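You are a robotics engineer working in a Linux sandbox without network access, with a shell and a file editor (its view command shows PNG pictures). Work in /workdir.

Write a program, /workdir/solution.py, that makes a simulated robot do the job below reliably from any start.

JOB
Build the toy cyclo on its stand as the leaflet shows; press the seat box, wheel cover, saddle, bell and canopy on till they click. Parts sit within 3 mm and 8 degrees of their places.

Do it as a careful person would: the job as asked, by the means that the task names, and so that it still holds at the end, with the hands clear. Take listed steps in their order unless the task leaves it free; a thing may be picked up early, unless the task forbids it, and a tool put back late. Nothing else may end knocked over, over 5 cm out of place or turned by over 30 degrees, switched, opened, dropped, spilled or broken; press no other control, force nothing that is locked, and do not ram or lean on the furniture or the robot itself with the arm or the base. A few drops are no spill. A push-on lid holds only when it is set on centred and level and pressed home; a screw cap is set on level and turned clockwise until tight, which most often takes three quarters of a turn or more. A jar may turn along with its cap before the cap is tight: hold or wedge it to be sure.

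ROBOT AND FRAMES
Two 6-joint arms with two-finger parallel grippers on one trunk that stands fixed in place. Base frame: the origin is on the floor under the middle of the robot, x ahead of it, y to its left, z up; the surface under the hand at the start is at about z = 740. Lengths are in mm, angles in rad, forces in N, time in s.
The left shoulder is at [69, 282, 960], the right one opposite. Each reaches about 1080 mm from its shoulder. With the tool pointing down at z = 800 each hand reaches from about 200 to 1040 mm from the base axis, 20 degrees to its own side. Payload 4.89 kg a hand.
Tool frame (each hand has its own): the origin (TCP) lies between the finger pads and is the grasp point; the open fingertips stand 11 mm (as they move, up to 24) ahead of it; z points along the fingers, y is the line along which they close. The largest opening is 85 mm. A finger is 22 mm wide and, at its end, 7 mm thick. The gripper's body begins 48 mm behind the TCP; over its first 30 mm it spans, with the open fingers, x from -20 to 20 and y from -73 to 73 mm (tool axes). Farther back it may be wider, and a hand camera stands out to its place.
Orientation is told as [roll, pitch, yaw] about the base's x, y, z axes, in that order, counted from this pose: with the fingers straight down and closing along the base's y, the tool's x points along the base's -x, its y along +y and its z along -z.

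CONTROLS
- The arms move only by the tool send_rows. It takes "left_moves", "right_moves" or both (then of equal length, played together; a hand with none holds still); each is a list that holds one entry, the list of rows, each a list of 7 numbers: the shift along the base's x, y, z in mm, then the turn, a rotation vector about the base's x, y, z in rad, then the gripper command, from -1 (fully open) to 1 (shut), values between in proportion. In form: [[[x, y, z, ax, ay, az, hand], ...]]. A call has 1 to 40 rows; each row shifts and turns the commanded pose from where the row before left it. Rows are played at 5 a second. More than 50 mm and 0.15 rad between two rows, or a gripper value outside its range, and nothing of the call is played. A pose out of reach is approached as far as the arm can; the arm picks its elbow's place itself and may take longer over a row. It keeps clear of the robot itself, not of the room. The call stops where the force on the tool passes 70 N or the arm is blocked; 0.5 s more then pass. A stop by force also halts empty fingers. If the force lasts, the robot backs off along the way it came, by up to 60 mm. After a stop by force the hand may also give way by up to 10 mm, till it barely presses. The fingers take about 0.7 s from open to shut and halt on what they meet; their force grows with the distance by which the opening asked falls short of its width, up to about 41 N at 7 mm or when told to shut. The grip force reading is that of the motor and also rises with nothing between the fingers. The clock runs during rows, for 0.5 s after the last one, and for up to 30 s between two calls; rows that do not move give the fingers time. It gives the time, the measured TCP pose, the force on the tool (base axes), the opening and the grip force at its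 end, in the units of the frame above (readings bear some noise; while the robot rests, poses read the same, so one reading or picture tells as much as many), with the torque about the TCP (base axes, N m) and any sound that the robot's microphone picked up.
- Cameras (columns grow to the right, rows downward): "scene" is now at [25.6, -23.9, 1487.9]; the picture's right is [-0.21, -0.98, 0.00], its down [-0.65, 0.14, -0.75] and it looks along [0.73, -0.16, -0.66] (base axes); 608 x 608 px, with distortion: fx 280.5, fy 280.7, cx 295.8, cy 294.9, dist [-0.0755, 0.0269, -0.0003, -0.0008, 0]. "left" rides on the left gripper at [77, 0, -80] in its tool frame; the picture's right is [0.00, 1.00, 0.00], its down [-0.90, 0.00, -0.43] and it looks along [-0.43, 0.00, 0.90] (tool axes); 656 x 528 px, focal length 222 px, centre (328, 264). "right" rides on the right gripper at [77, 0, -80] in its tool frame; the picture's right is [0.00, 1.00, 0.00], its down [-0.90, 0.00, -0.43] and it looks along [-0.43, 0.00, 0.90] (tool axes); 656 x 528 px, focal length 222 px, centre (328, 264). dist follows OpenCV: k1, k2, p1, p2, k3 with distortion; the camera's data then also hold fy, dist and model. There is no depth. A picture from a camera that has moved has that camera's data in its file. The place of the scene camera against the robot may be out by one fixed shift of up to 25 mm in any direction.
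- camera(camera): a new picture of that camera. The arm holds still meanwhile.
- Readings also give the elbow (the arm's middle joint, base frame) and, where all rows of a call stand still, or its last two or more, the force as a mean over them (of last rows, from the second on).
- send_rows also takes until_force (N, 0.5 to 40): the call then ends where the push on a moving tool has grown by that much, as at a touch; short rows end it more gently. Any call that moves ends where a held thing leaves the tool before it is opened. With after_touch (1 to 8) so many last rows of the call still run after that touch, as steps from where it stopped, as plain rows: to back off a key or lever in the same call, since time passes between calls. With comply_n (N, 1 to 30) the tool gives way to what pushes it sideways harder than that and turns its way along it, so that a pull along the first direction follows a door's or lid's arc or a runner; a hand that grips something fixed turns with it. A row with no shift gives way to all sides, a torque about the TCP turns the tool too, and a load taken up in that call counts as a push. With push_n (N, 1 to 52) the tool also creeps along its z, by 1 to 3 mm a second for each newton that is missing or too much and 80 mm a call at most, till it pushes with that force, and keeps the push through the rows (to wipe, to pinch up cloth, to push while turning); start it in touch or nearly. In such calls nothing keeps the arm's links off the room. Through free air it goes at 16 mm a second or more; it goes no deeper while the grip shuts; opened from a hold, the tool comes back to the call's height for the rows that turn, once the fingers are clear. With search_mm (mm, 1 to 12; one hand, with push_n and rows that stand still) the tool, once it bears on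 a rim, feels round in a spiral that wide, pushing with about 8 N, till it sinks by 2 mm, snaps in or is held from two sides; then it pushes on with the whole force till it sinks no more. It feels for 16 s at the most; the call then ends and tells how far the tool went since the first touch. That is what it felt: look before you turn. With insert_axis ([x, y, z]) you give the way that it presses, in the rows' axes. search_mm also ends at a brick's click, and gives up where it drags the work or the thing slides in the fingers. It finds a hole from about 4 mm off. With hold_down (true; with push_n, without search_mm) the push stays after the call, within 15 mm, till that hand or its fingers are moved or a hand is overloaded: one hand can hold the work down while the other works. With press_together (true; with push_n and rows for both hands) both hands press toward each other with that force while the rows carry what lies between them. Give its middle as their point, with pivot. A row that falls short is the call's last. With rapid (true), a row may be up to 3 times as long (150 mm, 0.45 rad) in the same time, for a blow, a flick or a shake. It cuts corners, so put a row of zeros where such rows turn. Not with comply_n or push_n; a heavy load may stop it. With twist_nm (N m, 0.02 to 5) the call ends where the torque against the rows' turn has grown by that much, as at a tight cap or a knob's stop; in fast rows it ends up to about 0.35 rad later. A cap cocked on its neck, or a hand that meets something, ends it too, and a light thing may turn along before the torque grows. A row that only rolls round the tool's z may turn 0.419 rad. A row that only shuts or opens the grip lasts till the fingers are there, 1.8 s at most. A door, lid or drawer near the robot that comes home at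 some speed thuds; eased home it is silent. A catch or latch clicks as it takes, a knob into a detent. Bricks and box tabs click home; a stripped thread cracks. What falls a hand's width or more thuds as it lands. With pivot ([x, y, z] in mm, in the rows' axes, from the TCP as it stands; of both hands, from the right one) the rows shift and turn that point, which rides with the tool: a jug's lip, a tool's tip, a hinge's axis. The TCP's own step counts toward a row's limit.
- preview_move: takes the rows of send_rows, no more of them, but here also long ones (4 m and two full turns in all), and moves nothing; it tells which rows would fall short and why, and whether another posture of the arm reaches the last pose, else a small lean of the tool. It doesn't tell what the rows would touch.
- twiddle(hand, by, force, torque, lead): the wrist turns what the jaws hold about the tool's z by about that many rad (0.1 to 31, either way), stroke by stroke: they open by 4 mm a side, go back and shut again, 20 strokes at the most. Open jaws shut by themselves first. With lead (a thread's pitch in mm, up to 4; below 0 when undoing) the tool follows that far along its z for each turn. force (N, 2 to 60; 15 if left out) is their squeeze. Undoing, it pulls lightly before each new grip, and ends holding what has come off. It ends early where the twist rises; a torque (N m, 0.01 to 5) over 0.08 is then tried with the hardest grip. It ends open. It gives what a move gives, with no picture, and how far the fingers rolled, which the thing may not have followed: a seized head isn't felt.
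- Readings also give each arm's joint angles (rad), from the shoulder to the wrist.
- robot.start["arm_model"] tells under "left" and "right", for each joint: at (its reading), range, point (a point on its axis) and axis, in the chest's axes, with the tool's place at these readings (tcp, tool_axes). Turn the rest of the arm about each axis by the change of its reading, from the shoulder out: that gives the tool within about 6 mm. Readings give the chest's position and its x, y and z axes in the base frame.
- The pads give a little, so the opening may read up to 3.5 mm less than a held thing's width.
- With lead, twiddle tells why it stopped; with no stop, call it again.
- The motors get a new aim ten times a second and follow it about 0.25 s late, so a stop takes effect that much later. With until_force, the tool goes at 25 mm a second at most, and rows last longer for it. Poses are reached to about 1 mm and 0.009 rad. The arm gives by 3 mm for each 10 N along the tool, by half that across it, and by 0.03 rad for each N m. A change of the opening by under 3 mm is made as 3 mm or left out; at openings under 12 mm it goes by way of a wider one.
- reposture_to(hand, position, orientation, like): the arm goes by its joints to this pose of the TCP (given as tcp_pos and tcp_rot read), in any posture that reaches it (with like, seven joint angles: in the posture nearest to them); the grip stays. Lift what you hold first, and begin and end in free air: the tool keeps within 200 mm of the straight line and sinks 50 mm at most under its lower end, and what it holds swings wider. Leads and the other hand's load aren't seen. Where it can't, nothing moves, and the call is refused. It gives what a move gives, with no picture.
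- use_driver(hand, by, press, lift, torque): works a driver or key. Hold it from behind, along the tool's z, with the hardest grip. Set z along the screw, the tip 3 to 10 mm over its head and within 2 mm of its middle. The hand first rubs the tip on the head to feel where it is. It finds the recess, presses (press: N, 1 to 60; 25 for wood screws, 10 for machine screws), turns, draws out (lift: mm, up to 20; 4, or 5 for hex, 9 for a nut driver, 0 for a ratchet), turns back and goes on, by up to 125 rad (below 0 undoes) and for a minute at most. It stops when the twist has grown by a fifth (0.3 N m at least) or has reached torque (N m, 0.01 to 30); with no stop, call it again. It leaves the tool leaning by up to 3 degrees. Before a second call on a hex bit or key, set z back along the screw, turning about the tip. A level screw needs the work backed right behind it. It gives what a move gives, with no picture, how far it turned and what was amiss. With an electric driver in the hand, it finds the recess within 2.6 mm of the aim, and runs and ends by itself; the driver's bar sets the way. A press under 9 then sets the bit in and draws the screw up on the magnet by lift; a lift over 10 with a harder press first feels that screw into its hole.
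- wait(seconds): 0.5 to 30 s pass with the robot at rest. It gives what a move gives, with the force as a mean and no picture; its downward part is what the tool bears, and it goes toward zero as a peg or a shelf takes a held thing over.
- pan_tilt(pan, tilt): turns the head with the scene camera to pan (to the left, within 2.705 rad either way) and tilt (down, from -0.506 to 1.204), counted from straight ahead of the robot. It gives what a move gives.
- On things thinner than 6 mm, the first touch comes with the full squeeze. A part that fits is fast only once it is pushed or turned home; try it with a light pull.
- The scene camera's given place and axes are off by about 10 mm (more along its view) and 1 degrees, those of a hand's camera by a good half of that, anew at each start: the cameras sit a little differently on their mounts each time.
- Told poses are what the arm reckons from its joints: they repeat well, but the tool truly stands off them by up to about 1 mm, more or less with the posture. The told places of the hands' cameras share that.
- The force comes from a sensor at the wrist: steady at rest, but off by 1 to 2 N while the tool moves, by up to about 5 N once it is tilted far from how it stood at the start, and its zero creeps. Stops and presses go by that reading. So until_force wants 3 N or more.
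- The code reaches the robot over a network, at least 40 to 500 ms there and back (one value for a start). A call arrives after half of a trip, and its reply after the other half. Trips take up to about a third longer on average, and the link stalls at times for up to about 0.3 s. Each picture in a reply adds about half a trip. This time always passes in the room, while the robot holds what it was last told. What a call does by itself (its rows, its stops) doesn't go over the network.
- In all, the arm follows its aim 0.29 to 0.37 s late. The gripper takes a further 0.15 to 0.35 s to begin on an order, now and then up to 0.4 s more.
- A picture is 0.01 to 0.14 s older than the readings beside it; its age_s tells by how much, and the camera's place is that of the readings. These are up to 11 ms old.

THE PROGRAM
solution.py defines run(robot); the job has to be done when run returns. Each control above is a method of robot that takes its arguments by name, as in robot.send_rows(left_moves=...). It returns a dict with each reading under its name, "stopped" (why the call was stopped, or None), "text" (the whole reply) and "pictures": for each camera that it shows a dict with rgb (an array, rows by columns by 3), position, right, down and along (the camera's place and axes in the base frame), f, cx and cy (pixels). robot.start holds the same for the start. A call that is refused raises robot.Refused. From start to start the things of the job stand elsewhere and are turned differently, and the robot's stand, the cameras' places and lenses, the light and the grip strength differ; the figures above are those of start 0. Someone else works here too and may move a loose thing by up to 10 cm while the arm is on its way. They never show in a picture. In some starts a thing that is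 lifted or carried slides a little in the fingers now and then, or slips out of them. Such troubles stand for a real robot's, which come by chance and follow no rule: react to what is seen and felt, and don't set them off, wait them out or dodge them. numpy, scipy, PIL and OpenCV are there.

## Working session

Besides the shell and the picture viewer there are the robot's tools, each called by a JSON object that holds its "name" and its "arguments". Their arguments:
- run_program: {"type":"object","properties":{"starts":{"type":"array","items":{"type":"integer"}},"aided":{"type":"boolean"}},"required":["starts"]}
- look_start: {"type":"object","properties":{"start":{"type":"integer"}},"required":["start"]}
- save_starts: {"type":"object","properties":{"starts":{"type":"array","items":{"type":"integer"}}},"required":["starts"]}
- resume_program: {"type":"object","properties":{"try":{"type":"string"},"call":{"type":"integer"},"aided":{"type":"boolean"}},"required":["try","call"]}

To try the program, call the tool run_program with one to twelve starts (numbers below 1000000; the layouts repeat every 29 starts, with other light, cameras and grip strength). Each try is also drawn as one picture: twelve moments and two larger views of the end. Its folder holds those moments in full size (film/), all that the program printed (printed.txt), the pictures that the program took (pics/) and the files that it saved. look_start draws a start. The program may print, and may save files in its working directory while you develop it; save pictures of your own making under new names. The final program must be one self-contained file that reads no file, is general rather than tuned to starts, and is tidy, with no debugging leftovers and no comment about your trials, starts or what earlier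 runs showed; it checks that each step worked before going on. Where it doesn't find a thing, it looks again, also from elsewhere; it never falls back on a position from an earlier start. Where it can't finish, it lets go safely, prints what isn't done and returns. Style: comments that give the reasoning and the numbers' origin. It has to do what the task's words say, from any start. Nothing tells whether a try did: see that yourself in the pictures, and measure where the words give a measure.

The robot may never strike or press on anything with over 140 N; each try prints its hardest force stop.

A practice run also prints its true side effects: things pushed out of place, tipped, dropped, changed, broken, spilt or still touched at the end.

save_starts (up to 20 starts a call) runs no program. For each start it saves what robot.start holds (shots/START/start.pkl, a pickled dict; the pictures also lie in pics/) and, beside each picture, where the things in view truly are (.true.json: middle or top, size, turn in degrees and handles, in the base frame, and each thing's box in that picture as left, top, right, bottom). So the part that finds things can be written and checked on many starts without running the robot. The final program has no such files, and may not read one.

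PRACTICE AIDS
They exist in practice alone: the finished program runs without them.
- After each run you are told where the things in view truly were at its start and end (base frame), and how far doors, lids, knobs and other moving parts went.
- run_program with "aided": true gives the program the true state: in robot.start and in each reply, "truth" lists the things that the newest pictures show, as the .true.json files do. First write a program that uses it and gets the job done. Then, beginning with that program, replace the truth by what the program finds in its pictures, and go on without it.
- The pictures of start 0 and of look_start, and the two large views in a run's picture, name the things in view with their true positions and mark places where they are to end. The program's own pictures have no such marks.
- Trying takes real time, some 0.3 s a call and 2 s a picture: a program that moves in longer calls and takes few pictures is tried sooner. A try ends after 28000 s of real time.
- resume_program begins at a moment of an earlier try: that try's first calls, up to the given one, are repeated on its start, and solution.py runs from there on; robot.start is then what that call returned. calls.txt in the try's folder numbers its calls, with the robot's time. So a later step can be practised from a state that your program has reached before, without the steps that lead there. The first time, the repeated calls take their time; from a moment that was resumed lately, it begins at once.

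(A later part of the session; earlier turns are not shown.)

```bash
cd /workdir; ls; wc -l src/*.py; cat mk.sh; ls runs | tail -20
```

```text
ba.py
ba2.py
ba3.py
chk.py
col.py
cov.py
cov_d0.txt
cov_d1.txt
cov_n0.txt
cov_n1.txt
dev.py
e1.py
e2.py
ed1.py
ed2.py
ex.py
ex0.py
fit8.pkl
layouts.pkl
lib0.py
lib1.py
lk.py
lp.py
lv.py
mk.sh
models.py
mont.py
o1.txt
o2.txt
p.out
p1.py
p2.py
p3.py
p4.py
p5.py
pics
poses29.pkl
poses32.pkl
poses34.pkl
poses36.pkl
poses37.pkl
poses40.pkl
poses42.pkl
poses45.pkl
poses51.pkl
poses52.pkl
r1.py
r2.py
r3.py
r4.py
r5.py
res.py
runs
sb.py
shots
solution.py
src
src_old
src_v1
src_v2
src_v3
src_v4
src_v5
src_v6
st.pkl
st2.pkl
start0
sv.py
sv2.py
t1.py
t10.py
t11.py
t12.py
t13.py
t14.py
t15.py
t16.py
t17.py
t18.py
t19.py
t2.py
t20.py
t21.py
t22.py
t23.py
t24.py
t25.py
t26.py
t27.py
t28.py
t29.py
t3.py
t30.py
t31.py
t4.py
t5.py
t6.py
t7.py
t8.py
t9.py
tab.py
tv.py
v
   232 src/a_geom.py
    14 src/b_paint.py
   159 src/c_parts.py
   228 src/d_vision.py
   270 src/e_find.py
   162 src/f_arm.py
   233 src/g_plan.py
   723 src/h_job.py
   116 src/z_dev.py
  2137 total
#!/bin/sh
cd /workdir; if [ "$1" = final ]; then cat src/[a-y]_*.py > solution.py; else cat src/[a-z]_*.py > solution.py; fi; python3 -c "import ast;ast.parse(open('solution.py').read())"; wc -l solution.py
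025_start64
026_start64
027_start59
028_start59
029_start59
030_start59
031_start87
031_start88
031_start89
031_start90
031_start91
031_start92
031_start93
031_start94
032_start100
032_start95
032_start96
032_start97
032_start98
032_start99
```

```bash
cd /workdir; cat src/h_job.py
```

```text
# ----------------------------------------------------------------------------
# The job
# ----------------------------------------------------------------------------

SURVEY_Z = TABLE_Z + 320  # the fingertips pass 40 mm above the leaflet
# x, y and forward pitch of the survey's pictures; each sees about 480 mm along x and 1000 along y.
SURVEY = {"left": [(520, 100, 0), (760, 100, 0.2), (760, 380, 0.2), (520, 380, 0)],
          "right": [(520, -170, 0), (760, -170, 0.2), (760, -480, 0.2), (520, -480, 0)]}
SURVEY_OFFSETS = ((0, 0), (-60, -50), (40, 50))  # what one survey misses, the next sees from elsewhere
# Plainly coloured things first: what is known can't be mistaken for the next thing.
SEARCH_ORDER = ("leaflet", "loaded rack", "frame", "wheel cover", "seat pad", "canopy", "handlebar",
                "backrest", "seat box", "saddle", "footrest", "bell")
MOUNT_SHIFT, MOUNT_TURN = (4, 4, 8), 0.012  # how far a hand camera may sit from its told place
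REGRASP_COST = 1.5  # as bad as a tilt of 35 degrees
ENTRY = PEG_HEIGHT + 3  # a part this far above its place is just clear of the pegs
LANDING = 9.2  # this far above its place rests a part that has missed its pegs or its grooves
CLICK_TRAVEL = 0.8  # a push fit rests about this far above its place till it clicks
PUSHES = (8, 12, 16, 22, 30, 40, 52)  # N; push fits take 5 to 45
HOLD_POINT = (-22, 0, 27.8)  # on the seat box, in front of its square peg
FORK_WIDTH = 39.8  # of the frame's rear
BACKREST_TOE = np.array([22.1, 0, 44])  # the foot's front edge, over which the canopy's weight tips it
ATTEMPTS = 16  # steps for one part; one that has fallen on its back takes four


class Load:
    """The part in a hand."""

    def __init__(self, name, hop, T):
        self.name, self.hop, self.arm = name, hop, hop.arm
        # The pads centre the part and turn it square to them; it keeps only its place in their plane.
        off = inv(self.arm.tool) @ T @ hop.grasp.tool
        self.settled = pose(off[:3, 3] * (1, 0, 1), rot(rotvec(off) * Y)) @ inv(hop.grasp.tool)
        self.grip = self.settled  # its pose in the tool's axes: as last measured, and as it lay before that
        self.has_slid = False
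        self.recognised = True

    @property
    def pose(self):
        return self.arm.tool @ self.grip

    def move(self, T, **options):
        return self.arm.move(T @ inv(self.grip), **options)

    def correct_height(self, by):
        """One picture tells little of a slide along its line of sight; a height that was felt tells the rest."""
        sight = apply(self.grip, SHAPES[self.name].middle) - CAMERA_IN_TOOL
        self.grip = self.settled = shifted(self.grip, sight * by / min(self.arm.tool[2, :3] @ sight, -0.5 * norm(sight)))


class Job:
    def __init__(self, robot):
        self.sounds = []  # heard during the present step
        self.arms = [Arm(robot, side, self.sounds) for side in ("left", "right")]
        self.poses = {}  # of all that is known
        self.table = None  # the sides of an area that surely is table
        self.load = None
        self.placed = []  # the parts that sit in their places
        self.clicked = []
        self.presses = dict.fromkeys(CLICKING, 0)
        self.sagging = None  # the canopy's pose while it hangs forward
        self.lost = {}  # parts that have strayed: where each was last, and whether it has fallen
        self.reachable = {}  # the poses at which loose parts were last checked for being hemmed in
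        self.handicap = dict.fromkeys(PLACES, 0.0)  # extra costs of the grasps that have failed

    def other(self, arm):
        return self.arms[arm is self.arms[0]]

    def nearest_arm(self, T):
        return min(self.arms, key=lambda arm: gap(arm.tool, T)[0])

    def without(self, name):
        return {other: T for other, T in self.poses.items() if other != name}

    def room(self, without=None):
        return Room(self.without(without))

    def place(self, name):
        return self.poses["stand"] @ pose(CYCLO_ON_STAND + PLACES[name], AXLE_AT_REST if name in IN_RACK else np.eye(3))

    def in_rack(self, name):
        return name in IN_RACK and offset(name, self.poses[name], self.poses["rack"] @ IN_RACK[name])[0] < 8

    def freedom(self, name, shift):
        """How a thing may differ from its pose; one in the rack can slide and turn on its axle."""
        T = self.poses[name]
        if name in self.placed:
            return Freedom([name], 1.5, 0.03, pose(apply(T, SHAPES[name].middle)))
        if self.in_rack(name):
            return Freedom([name], (0.7, 2, 0.7), (0.01, 0.05, 0.02), T)
        return loose_freedom(name, T, shift)

    # ---- Moving ------------------------------------------------------------

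    def travel(self, arm, goal):
        load = self.load if self.load and self.load.arm is arm else None
        way = self.room(load and load.name).way(arm, goal, self.other(arm), load and (SHAPES[load.name], load.grip))
        if way is None:
            raise Trouble(f"no free way for the {arm.side} arm")
        if load:  # at half speed, so that a part that slips out doesn't fly or roll far
            way = [T for A, B in itertools.pairwise([arm.tool] + way) for T in (between(A, B, 0.5), B)]
        arm.follow(way)

    def park(self, arm):
        home = pose((400, arm.outside * 490, SURVEY_Z), TOOL_DOWN)
        if gap(arm.tool, home)[0] > 20:
            self.travel(arm, home)

    def look_at(self, arm, point, distance, yaw):
        """A picture of a point, from straight above if the arm reaches there, else from nearer the shoulder."""
        outward = unit((point - arm.base) * (1, 1, 0))
        room = self.room()
        for pitch, more in itertools.product((0, 0.25, 0.5, 0.75), (0, 60)):
            axes = rot(pitch * np.cross(outward, Z)) @ rot(yaw * Z) @ TOOL_DOWN
            T = pose(point + axes @ (40, 0, -distance - more), axes)  # aslant, so that the sides show too
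            if arm.joints(T) is not None and room.way(arm, T, self.other(arm)):
                self.travel(arm, T)
                return [arm.look()]
        return []

    def look_round(self, point, distance, yaws):
        """Pictures of a point from several sides, by the nearer hand."""
        arm = min(self.arms, key=lambda a: norm(a.base - point))
        self.park(self.other(arm))
        arm.set_opening(FULL_OPENING)
        return [view for yaw in yaws for view in self.look_at(arm, point, distance, yaw)]

    # ---- Looking -----------------------------------------------------------

    def survey(self, by):
        """Pictures of the whole table, taken above all that can stand on it."""
        views = []
        for arm in self.arms[::-1]:
            arm.move(pose((460, arm.outside * 490, SURVEY_Z), TOOL_DOWN))
        for arm in self.arms:
            for x, y, pitch in SURVEY[arm.side]:
                arm.move(pose((x + by[0], y + by[1], SURVEY_Z), rot(-pitch * Y) @ TOOL_DOWN))
                views.append(arm.look())
        return views

    def canvases(self, views):
        return [Canvas(view, self.poses) for view in views]

    def calibrate(self, views, names, reaches):
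        """Fits the cameras' mounts together with the named things."""
        for view in views:
            view.mount = next(arm.mount for arm in self.arms if arm.side == view.side)
        mounts = [Freedom([view for view in views if view.side == arm.side], MOUNT_SHIFT, MOUNT_TURN) for arm in self.arms]
        self.poses.update(fit(views, {name: self.poses[name] for name in names},
                              mounts + [self.freedom(name, 8) for name in names], reaches)[0])
        for arm, mount in zip(self.arms, mounts):
            arm.mount = arm.mount @ mount.motion

    def recognise(self, canvases, name, fallen=False):
        """Searches pictures for a thing, first in the ways in which it is likely to lie; tells whether it was found."""
        rests, expected = resting_poses(name), []
        if name not in PLACES:
            trials = [(rests[:1], False)] * 2  # the search is a random one
        elif fallen:  # it may even have fallen into place
            trials = [(rests, True)]
            expected = [self.place(name)] + ([self.poses["rack"] @ IN_RACK[name]] if name in IN_RACK else [])
        else:  # only the saddle is laid out on its side
            trials = [(rests[:1], False), (rests, False)][name == "saddle":]
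        for sides, tumbled in trials:
            seen = find(canvases, name, self.without(name), sides, tumbled, expected)
            if seen and seen.plausible:
                if name == "loaded rack":
                    self.poses.update({"rack": seen.pose} | {part: seen.pose @ T for part, T in IN_RACK.items()})
                else:
                    self.poses[name] = seen.pose
                return True
        return False

    def take_stock(self):
        """Finds everything, and measures how the hand cameras truly sit."""
        missing = list(SEARCH_ORDER)
        for by in SURVEY_OFFSETS:
            views = self.survey(by)
            if "stand" not in self.poses:
                # The stand is large enough to be found before the cameras are calibrated.
                seen = find(self.canvases(views), "stand", {}, resting_poses("stand")[:1])
                if not seen:
                    continue
                self.poses["stand"] = seen.pose
                self.calibrate(views, ["stand"], (14, 9, 5, 3))
            canvases = self.canvases(views)
            if not self.recognise(canvases, "stand"):
                del self.poses["stand"]
                continue
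            missing = [name for name in missing if not self.recognise(canvases, name)]
            if not missing:
                break
        if not {"stand", "leaflet", "rack"} <= set(self.poses):
            raise Trouble("the stand, the rack or the leaflet isn't to be seen")
        self.table = ConvexHull(self.room().points[:, :2]).equations
        # Only pictures with the hand turned tell a shifted camera from a shifted table.
        middle = apply(self.poses["stand"], SHAPES["stand"].middle)
        for arm in self.arms[::-1]:
            self.park(self.other(arm))
            for yaw in (1.5, -1.5):
                views += self.look_at(arm, middle, 130, yaw)
        self.calibrate(views, [name for name in self.poses if name != "leaflet"], (10, 6, 3, 2))

    def lose(self, name, fallen):
        self.lost[name] = apply(self.poses.pop(name), SHAPES[name].middle), fallen
        if name in self.placed:
            self.placed.remove(name)

    def take_roll(self, canvases, names, fallen):
        """Counts as lost those of the named parts that show neither their borders nor their paints; gives them."""
        views = [canvas.view for canvas in canvases]
        support = fit(views, self.poses, [self.freedom(name, 2.5) for name in names], (6, 4, 2))[1] if names else {}
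        doubted = [name for name in names if support[name].share < 0.33 and support[name].borders > 30]
        gone = [name for name in doubted
                if sighting(canvases, name, self.without(name), self.poses[name], self.freedom(name, 2.5)).paint_share < 0.25]
        for name in gone:
            self.lose(name, fallen)
        return gone

    def near(self, point, reach):
        return [name for name in PLACES if name in self.poses and norm(self.poses[name][:3, 3] - point) < reach]

    def seek(self, name):
        """Looks for a part that isn't where it was: round that place, then all over the table."""
        last, fallen = self.lost.get(name, (None, False))
        if last is not None:
            spot = np.r_[last[:2], TABLE_Z + 20]
            canvases = self.canvases(self.look_round(spot, 190, (1.4, 0, -1.4)))
            if canvases and self.recognise(canvases, name, fallen):
                del self.lost[name]
                if fallen:  # it may have knocked others over
                    self.take_roll(canvases, [other for other in self.near(spot, 200) if other != name], True)
                return
        for by in SURVEY_OFFSETS:
            for arm in self.arms:
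                self.park(arm)
                arm.set_opening(FULL_OPENING)
            if self.recognise(self.canvases(self.survey(by)), name, fallen or by != (0, 0)):
                self.lost.pop(name, None)
                return
        raise Trouble(f"the {name} isn't to be seen")

    def review(self, view, name):
        """Checks in a close picture that a part and its neighbours lie as planned; someone may have moved one."""
        canvases, planned, known = self.canvases([view]), self.poses[name], self.without(name)
        if self.in_rack(name):
            seen = sighting(canvases, name, known, planned, self.freedom(name, 2.5))
        elif stands(name, planned):
            seen = find(canvases, name, known, resting_poses(name)[:1], False, [planned])
        else:
            seen = find(canvases, name, known, resting_poses(name), True, [planned])
        distance, angle = offset(name, seen.pose, planned)
        if seen.paint_share + seen.support.share > 0.6:
            self.poses[name] = most_alike(name, seen.pose, planned)
        if self.poses[name] is planned or distance > 15 or angle > 0.6:  # one picture may not tell its ends apart
            self.lose(name, not stands(name, planned))
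            raise Trouble(f"the {name} isn't where it was")
        neighbours = [other for other in self.near(view.camera[:3, 3], 330) if other != name and other not in self.placed]
        if gone := self.take_roll(canvases, neighbours, False):
            raise Trouble(f"not where it was: {', '.join(gone)}")
        if distance > 3 or angle > 0.1:
            raise Trouble(f"the {name} lies otherwise than planned")

    def sight(self, view, name, T, freedom, reaches):
        """Fits a part together with the cyclo so far. Gives its pose, how its base seems shifted, and its support.

        That shift holds the arm's own error of up to 1 mm, which so drops out, and the parts' play on their pegs.
        """
        base, built = SITS_ON[name], [other for other in self.placed if other != name]
        here = pose(self.place(name)[:3, 3])
        freedoms = [freedom, Freedom(["stand"] + built, 1.0, 0.002, here),
                    Freedom(built, (0.5, 0.5, 0), (0, 0, 0.004), here)]
        if base in ("handlebar", "backrest"):
            freedoms.append(Freedom([base], (0.5, 0.5, 0), (0, 0, 0.02), here))
        poses, support = fit([view], {**self.poses, name: T}, freedoms, reaches)
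        return poses[name], poses[base] @ inv(self.poses[base]), support[name]

    def measure_grip(self):
        """Measures how the part lies in the fingers, where it may have slid; gives its base's seeming shift."""
        load, view = self.load, self.load.arm.look()
        tool, down = load.arm.tool, -way_out(load.arm.tool)
        settled = tool @ load.settled

        def supposing(T, spread):
            sliding = Freedom([load.name], (spread, 0.5, spread), (0.01, 0.005 + 0.007 * spread, 0.01), tool)
< truncated lines 287-392 >
...rect else np.inf
        if hop := by_way_of_standing(start, worst) or start[2, 2] < 0.9 and by_way_of_leaning(start, worst) or direct:
            return hop
        # Hemmed in or upside down: first into the open, on the side that it lies on if that will do.
        for lean, rest in itertools.product((False, True), sorted(rests, key=lambda rest: -rest[2, :3] @ start[2, :3])):
            hop = best_hop(start, on_spots(leaning(name, rest) if lean else [rest]))
            for end in on_spots([rest]) if hop else ():
                if (hop := hop if lean else best_hop(start, [end])) and (by_way_of_standing(end) or by_way_of_leaning(end)):
                    return hop
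        self.lose(name, True)  # perhaps it was seen wrongly
        raise Trouble(f"no grasp reaches the {name}")

    # ---- Handling ----------------------------------------------------------

    def approach(self, hop):
        """Brings the open hand over a part; gives a picture of it."""
        arm, tool = hop.arm, hop.start.part @ hop.grasp.tool
        self.park(self.other(arm))
        if hop.start.opening < arm.opening - 3:
            arm.set_opening(hop.start.opening)
        self.travel(arm, shifted(tool, LOOK_BACK * hop.start.out))
        arm.set_opening(hop.start.opening)
        return arm.look()

    def grasp(self, name, hop, T):
        """Goes down round the part at T, has a last look from there, and shuts the fingers."""
        arm, tool = hop.arm, T @ hop.grasp.tool
        arm.move(shifted(tool, 50 * hop.start.out))
        try:
            if arm.move(tool, step=5, until_force=5):
                raise Trouble(f"the fingers met something on their way to the {name}")
            if name not in self.placed:
                fitted, support = fit([arm.look()], self.poses, [self.freedom(name, 1.5)], (5, 3, 2))
                if support[name].share > 0.33:
                    T = most_alike(name, fitted[name], T)
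                if gap(arm.tool, T @ hop.grasp.tool)[0] > 0.8:
                    arm.move(T @ hop.grasp.tool)
            arm.set_opening(0)
            if not -3.5 < arm.opening - hop.grasp.width < 2:
                raise Trouble(f"the fingers closed to {arm.opening:.0f} mm, not {hop.grasp.width:.0f}, on the {name}")
        except Trouble:
            self.back_out(arm, hop.start.opening, hop.start.out)
            raise
        self.load = Load(name, hop, T)

    def back_out(self, arm, opening, out):
        arm.set_opening(opening)
        arm.move(shifted(arm.tool, LOOK_BACK * out), step=15)

    def let_go(self, stop):
        load, self.load = self.load, None
        self.poses[load.name] = stop.part
        self.back_out(load.arm, stop.opening, stop.out)

    def carry_over(self, goal):
        """Lifts the held part clear and carries it over a goal; gives its height there."""
        load, room = self.load, self.room(without=self.load.name)
        if not self.in_rack(load.name) and (by := room.sidestep(load)).any():
            load.move(shifted(load.pose, 2 * Z))
            load.move(shifted(load.pose, by), step=5, until_force=8)
        load.move(shifted(load.pose, room.rise(load.name, load.pose) * Z), step=12)
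        height = room.rise(load.name, goal)
        self.travel(load.arm, shifted(goal, height * Z) @ inv(load.grip))
        return height

    def set_down(self, stop):
        name = self.load.name
        self.carry_over(stop.part)
        self.measure_grip()
        self.load.move(shifted(stop.part, 10 * Z), step=8, until_force=5)
        self.load.move(shifted(stop.part, -1.5 * Z), step=1, until_force=3)
        self.let_go(stop)
        if not stands(name, stop.part) and not self.in_rack(name):
            self.lose(name, True)  # it may have rolled or tipped

    def line_up(self, place, height):
        """Brings the held part just over its pegs; gives its place as this arm sees it."""
        load = self.load
        for _ in range(4):
            seen = self.measure_grip() @ place
            if not load.recognised:
                raise Trouble(f"the {load.name} isn't recognised in the fingers")
            distance, angle = gap(load.pose, shifted(seen, height * Z))
            load.move(shifted(seen, height * Z))
            entry = ENTRY + 3 * load.has_slid
            if height != entry:
                height = entry
                load.move(shifted(seen, height * Z), step=6, until_force=5)
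            elif distance < 1.5 and angle < 1.5 * DEG:
                break
        return seen

    def lower(self, seen):
        """Lowers the held part onto its pegs; tells whether it went on."""
        load = self.load
        for force in (4, 6):  # the first touch may be a peg's chamfer
            load.move(shifted(seen, CLICK_TRAVEL * (load.name in CLICKING) * Z), step=1.5, until_force=force)
            above = (load.pose - seen)[2, 3]
            if above < 3:
                break
        else:
            if load.has_slid:
                load.correct_height(LANDING - above)
            return False
        if load.name == "bell" and load.has_slid:  # it is too small to be measured surely; only its click is proof
            self.push(load.arm, 22)
            return "snap" in self.sounds
        return True

    def put_on(self, stop):
        """Puts the held part in its place; if it lands on top of its pegs, tries a little aside."""
        name, arm = self.load.name, self.load.arm
        height = self.carry_over(stop.part)
        for aside in ((0, 0), (0, 0), (1.2, 0), (-1.2, 0), (0, 1.2), (0, -1.2)):
            seen = self.line_up(shifted(stop.part, (*aside, 0)), height)
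            if self.lower(seen):
                break
            height = ENTRY + 6
            self.load.move(shifted(seen, height * Z), step=6)
        else:
            raise Trouble(f"the {name} doesn't go onto its pegs")
        if name == "canopy":  # let go, it would tip forward; the grip bears 30 N along the pads
            self.push(arm, 30)
            self.wedge_backrest(seen)
        self.placed.append(name)
        self.let_go(stop)
        self.check_seat(arm.look(), name)
        if name == "single wheel":
            self.centre_wheel(arm)

    def centre_wheel(self, arm):
        """Pinches the fork at the single wheel's axle, which is just as long as the fork is wide.

        A millimetre off centre, the wheel's hub lies under the cover's foot, and the cover pops off again.
        """
        axle = self.poses["stand"] @ pose(CYCLO_ON_STAND + PLACES["single wheel"])
        tool = min((axle @ pose((0, 0, fingertip(FORK_WIDTH) - 5), rot(yaw * Z) @ TOOL_DOWN) for yaw in (0, np.pi)),
                   key=lambda T: gap(T, arm.tool)[1])
        arm.set_opening(FORK_WIDTH + 16)
        self.travel(arm, shifted(tool, LOOK_BACK * Z))
        if not arm.move(tool, step=5, until_force=5):
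            arm.set_opening(FORK_WIDTH - 3)
        self.back_out(arm, FORK_WIDTH + 16, Z)

    def wedge_backrest(self, seen):
        """Twists the held canopy, so that the backrest's foot wedges between its two pegs.

        Left loose, the backrest tips forward under the canopy's weight, by the 4 degrees that its
        play allows, and that puts the canopy 6 mm out. The play takes up 1 degree of the twist,
        and the arm's give the rest.
        """
        self.load.arm.send(np.zeros((4, 6)), push_n=4)
        T = turned(seen, -3 * DEG * Z, apply(seen, CLICKING["canopy"]))
        self.load.move(shifted(T, -0.6 * seen[:3, 0] + (self.load.pose - seen)[2, 3] * Z))

    def right_canopy(self):
        place = self.poses["canopy"]
        hop = self.room(without="canopy").best_hop(self.arms, "canopy", place, [place], True, 0)
        if not hop:
            raise Trouble("no grasp reaches the canopy")
        self.check_seat(self.approach(hop), "canopy")
        if self.sagging is not None:
            self.grasp("canopy", hop, self.sagging)
            try:
                seen = self.measure_grip() @ place
                self.load.move(seen, step=2)
                self.wedge_backrest(seen)
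            finally:
                self.let_go(hop.end)
            self.check_seat(hop.arm.look(), "canopy")

    def has_snapped(self):
        return self.sounds[-1:] == ["snap"]

    def push(self, arm, most):
        """Raises the push step by step till the click."""
        for force in PUSHES:
            if force <= most and not self.has_snapped():
                arm.send(np.zeros((4, 6)), push_n=force)

    def touch(self, arm, name, point):
        """Sets the shut fingertips on a point of a part, their narrow side along the cyclo."""
        axes = [self.poses["stand"][:3, :3] @ rot(yaw * Z) @ TOOL_DOWN for yaw in (np.pi / 2, -np.pi / 2)]
        tool = pose(apply(self.place(name), point) + fingertip(0) * Z, min(axes, key=lambda a: a[0, 0]))
        arm.set_opening(0)
        self.travel(arm, shifted(tool, 25 * Z))
        arm.move(shifted(tool, 12 * Z))
        if not arm.move(shifted(tool, -4 * Z), step=1.5, until_force=3) or (arm.tool - tool)[2, 3] > 6:
            self.lose(name, True)
            raise Trouble(f"the {name} isn't felt at its height")

    def press_home(self, name):
        """Presses a part with the fingertips till it clicks; if it has popped off again, with all force."""
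        arm = self.nearest_arm(self.place(name))
        pressing = []
        try:
            if name == "wheel cover":
                # It lies 56 mm behind the stand's rear post, so a push on it would lever the frame's front up.
                holder = min(self.arms, key=lambda a: a.outside * self.poses["stand"][1, 0])
                arm = self.other(holder)
                pressing.append(holder)
                self.touch(holder, "seat box", HOLD_POINT)
                holder.send(np.zeros((5, 6)), push_n=25, hold_down=True)
            else:
                self.park(self.other(arm))
            pressing.append(arm)
            self.touch(arm, name, CLICKING[name])
            self.push(arm, max(PUSHES))
            if self.presses[name]:
                arm.send(np.zeros((4, 6)), push_n=max(PUSHES))
            self.presses[name] += 1
        finally:
            for one in reversed(pressing):
                one.move(shifted(one.tool, 60 * Z), step=12)
        if "snap" not in self.sounds or name == "canopy":
            arm.set_opening(FULL_OPENING)
            self.check_seat(arm.look(), name)
        if not self.has_snapped():
            raise Trouble(f"the {name} isn't fast")

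    def take_off(self, name):
        """Lays a part aside that won't get fast, for a fresh start."""
        self.presses[name] = 0
        self.placed.remove(name)
        self.carry(name, aside=True)
        if name == "wheel cover":
            self.centre_wheel(self.nearest_arm(self.place(name)))

    def carry(self, name, aside=False):
        """One carry of a part toward its place."""
        self.clicked = [other for other in self.clicked if other != name]
        hop = self.plan(name, aside)
        self.review(self.approach(hop), name)
        try:
            self.grasp(name, hop, self.poses[name])
            self.put_on(hop.end) if hop.final else self.set_down(hop.end)
        except Trouble:
            tools = np.array([grasp.tool[:3, :3] for grasp in grasps(name)])
            self.handicap[name] += 0.7 * ((tools * hop.grasp.tool[:3, :3]).sum((1, 2)) > 2.8)  # within 25 degrees
            raise

    def empty_hand(self):
        """After a trouble: a part that is still held goes back to where it came from."""
        load, arm = self.load, self.load.arm
        arm.send(np.zeros((3, 6)))
        if arm.opening > load.hop.grasp.width - 4:
            self.set_down(load.hop.start)
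        else:
            self.poses[load.name], self.load = load.pose, None
            self.lose(load.name, True)
            arm.move(shifted(arm.tool, LOOK_BACK * way_out(arm.tool)), step=15)

    # ---- The whole ---------------------------------------------------------

    def undone(self):
        return [name for name in PLACES if name not in self.placed or name in CLICKING and name not in self.clicked
                or name == "canopy" and self.sagging is not None]

    def advance(self, name):
        """The next step for a part."""
        if self.load:
            self.empty_hand()
        elif self.lost or name not in self.poses:
            self.seek(next(iter(self.lost), name))
        elif name not in self.placed:
            distance, angle = offset(name, self.poses[name], self.place(name))
            if distance < 2.5 and angle < 4 * DEG:
                self.poses[name] = self.place(name)
                self.placed.append(name)
            elif early := self.hemmed_in():
                self.carry(early, aside=True)
            else:
                self.carry(name)
        elif name in self.clicked:
            self.right_canopy()
        elif self.presses[name] < 3:
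            self.press_home(name)
        else:
            self.take_off(name)

    def book_sounds(self, name):
        """A snap has fastened the part in hand; a pop has freed the last one that was fastened."""
        for sound in self.sounds:
            if sound == "pop":
                del self.clicked[-1:]
            elif sound == "snap" and name in CLICKING and name not in self.clicked:
                self.clicked.append(name)
        self.sounds.clear()

    def inspect(self):
        """A last look at the whole cyclo from both sides."""
        views = self.look_round(apply(self.place("frame"), (70, 0, 60)), 150, (0, 3))
        if views:
            self.check_seat(views[0], "canopy")
            self.take_roll(self.canvases(views), [name for name in PLACES if name != "canopy"], True)

    def build(self):
        self.take_stock()
        steps = dict.fromkeys(PLACES, 0)
        while undone := self.undone():
            name = undone[0]
            steps[name] += 1
            if steps[name] > ATTEMPTS:
                raise Trouble(f"gave up on the {name}")
            try:
                try:
                    self.advance(name)
                finally:
                    self.book_sounds(name)
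                if not self.undone():
                    self.inspect()
            except Trouble as trouble:
                print(f"{name}: {trouble}")

    def withdraw(self):
        """Sets down what is still held and takes both hands clear."""
        for step in [self.empty_hand] * bool(self.load) + [functools.partial(self.park, arm) for arm in self.arms]:
            try:
                step()
            except Trouble as trouble:
                print(trouble)


def run(robot):
    job = Job(robot)
    try:
        job.build()
    except Trouble as trouble:
        print(trouble)
    if job.table is not None:
        job.withdraw()
    print(f"Not done: {', '.join(job.undone())}." if job.undone() else "The cyclo is built.")
```

```bash
cd /workdir; sed -n 280,398p src/h_job.py
```

```text
        """Measures how the part lies in the fingers, where it may have slid; gives its base's seeming shift."""
        load, view = self.load, self.load.arm.look()
        tool, down = load.arm.tool, -way_out(load.arm.tool)
        settled = tool @ load.settled

        def supposing(T, spread):
            sliding = Freedom([load.name], (spread, 0.5, spread), (0.01, 0.005 + 0.007 * spread, 0.01), tool)
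            return self.sight(view, load.name, T, sliding, (8, 5, 3, 2) if spread > 1 else (5, 3, 2))

        def merit(fitted):
            """Parts slide down; seldom do they go aside by more than 2 mm or turn by more than 2 degrees."""
            slide = fitted[0] @ inv(settled)
            aside = (apply(slide, tool[:3, 3]) - tool[:3, 3]) @ np.cross(tool[:3, 1], down)
            odd = np.log1p(np.square((aside / 2, norm(rotvec(slide)) / (2 * DEG)))).sum()
            return fitted[2].evidence - 0.08 * odd * fitted[2].borders

        T, shift, support = still = supposing(settled, 0.7)
        if support.share < 0.8:
            canvas = Canvas(view, self.without(load.name))
            canvas.explain(self.without(load.name))
            guesses = [settled, *search_between_pads(canvas, load.name, settled, tool, down)]
            slid = max((supposing(guess, 3) for guess in guesses), key=merit)
            T, shift, support = slid if merit(slid) > merit(still) + 3 + 0.05 * support.borders else still
        load.grip, load.recognised = inv(tool) @ T, support.share > 0.25 or support.borders < 15
        if T is not still[0]:
            load.has_slid |= offset(load.name, load.grip, load.settled)[0] > 2
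            load.settled = load.grip
        return shift

    def check_seat(self, view, name):
        """Makes sure that a part that was let go sits in its place."""
        place = self.poses[name]
        toe = apply(self.poses["stand"], CYCLO_ON_STAND + BACKREST_TOE)
        guesses = [turned(place, -sag * DEG * place[:3, 1], toe) for sag in ((0, 3, 6) if name == "canopy" else (0,))]
        resting = [Freedom([name], 2, 0.04, pose(apply(T, SHAPES[name].middle))) for T in guesses]
        T, shift, support = max((self.sight(view, name, *guess, (6, 4, 2)) for guess in zip(guesses, resting)),
                                key=lambda fitted: fitted[2].evidence)
        distance, angle = offset(name, T, shift @ place)
        if name == "canopy" and support.share > 0.5 and distance < 14:
            forward = (apply(shift @ place, SHAPES[name].middle) - apply(T, SHAPES[name].middle)) @ place[:3, 0]
            self.sagging = T if forward > 2.5 else None
        elif distance > 4 or angle > 7 * DEG or "thud" in self.sounds:
            self.lose(name, True)
        else:
            self.take_roll(self.canvases([view]), [name], True)
        if name not in self.placed:
            raise Trouble(f"the {name} doesn't sit in its place")

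    # ---- Planning ----------------------------------------------------------

    def free_spots(self, name, room):
        """Three places for setting a part down: roomy, near, and apart from each other."""
        grid = np.mgrid[380:800:25, -400:400:25].reshape(2, -1).T
        grid = grid[(grid @ self.table[:, :2].T + self.table[:, 2]).max(1) < -SHAPES[name].radius / 2]
        free = np.minimum(cKDTree(room.points[:, :2]).query(grid)[0] - min(SHAPES[name].radius, 65), 70)
        score = free - 0.05 * norm(grid - self.poses[name][:2, 3]) - 0.05 * norm(grid - (550, 0))
        spots = []
        for k in np.argsort(-score):
            if free[k] > 12 and len(spots) < 3 and all(norm(grid[k] - spot) > 150 for spot in spots):
                spots.append(grid[k])
        return spots

    def hemmed_in(self):
        """A loose part that will be much harder to reach once the parts before it are on the cyclo, or None."""
        later = dict(self.poses)
        for name in PLACES:
            T = later.pop(name, None)
            if T is not None and name not in self.placed and name not in IN_RACK and self.reachable.get(name) is not T:
                self.reachable[name] = T
                then = Room(later).best_hop(self.arms, name, T, [T], False, 0)
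                if not then or then.cost > 4:
                    if self.room(without=name).best_hop(self.arms, name, T, [T], False, 0, then.cost - 3 if then else np.inf):
                        return name
            later[name] = self.place(name)
        return None

    def plan(self, name, aside):
        """The next carry of a part: straight to its place if a good grasp serves both ends, unless it is to go aside."""
        room, start = self.room(without=name), self.poses[name]
        goals = [self.place(name) @ same for same in SAME_AFTER[name]]
        spots, rests = self.free_spots(name, room), resting_poses(name)

        def best_hop(start, ends, worst=np.inf):
            return room.best_hop(self.arms, name, start, ends, ends is goals, self.handicap[name], worst)

        def on_spots(poses):
            poses = [pose((*spot, 0), rot(k * np.pi / 4 * Z)) @ T for spot in spots for k in range(8) for T in poses]
            return [T for T in poses if room.clearance(SHAPES[name].solids, T)[0] > 12]

        def by_way_of_standing(start, worst=np.inf):
            """A carry that stands the part upright, from where it can be put on; wheels go into their rack."""
            if name in IN_RACK:
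                ends = [self.poses["rack"] @ IN_RACK[name] @ same @ pose(axes=rot(k * np.pi / 6 * Y))
                        for same in SAME_AFTER[name] for k in range(12)]
            else:
                ends = on_spots(rests[:1])
            while ends and (hop := best_hop(start, ends, worst - 1.2)):
                if best_hop(hop.end.part, goals, worst - hop.cost):
                    return hop
                ends = [end for end in ends if end is not hop.end.part]
            return None

        def by_way_of_leaning(start, worst=np.inf):
            """A carry that sets the part on an edge, from where it falls upright."""
            return name not in IN_RACK and best_hop(start, on_spots(leaning(name, rests[0])), worst - 1.2)

        if name in ROUND and not stands(name, start):
            # How it is spun doesn't matter, so it counts as being spun as in its place.
            start = self.poses[name] = most_alike(name, start, goals[0])
        direct = None if aside else best_hop(start, goals)
        if direct and self.in_rack(name) and direct.cost < 9:  # only a crank that hangs askew gains by another hop
            return direct
        worst = direct.cost - REGRASP_COST if direct else np.inf
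        if hop := by_way_of_standing(start, worst) or start[2, 2] < 0.9 and by_way_of_leaning(start, worst) or direct:
            return hop
        # Hemmed in or upside down: first into the open, on the side that it lies on if that will do.
        for lean, rest in itertools.product((False, True), sorted(rests, key=lambda rest: -rest[2, :3] @ start[2, :3])):
            hop = best_hop(start, on_spots(leaning(name, rest) if lean else [rest]))
            for end in on_spots([rest]) if hop else ():
```

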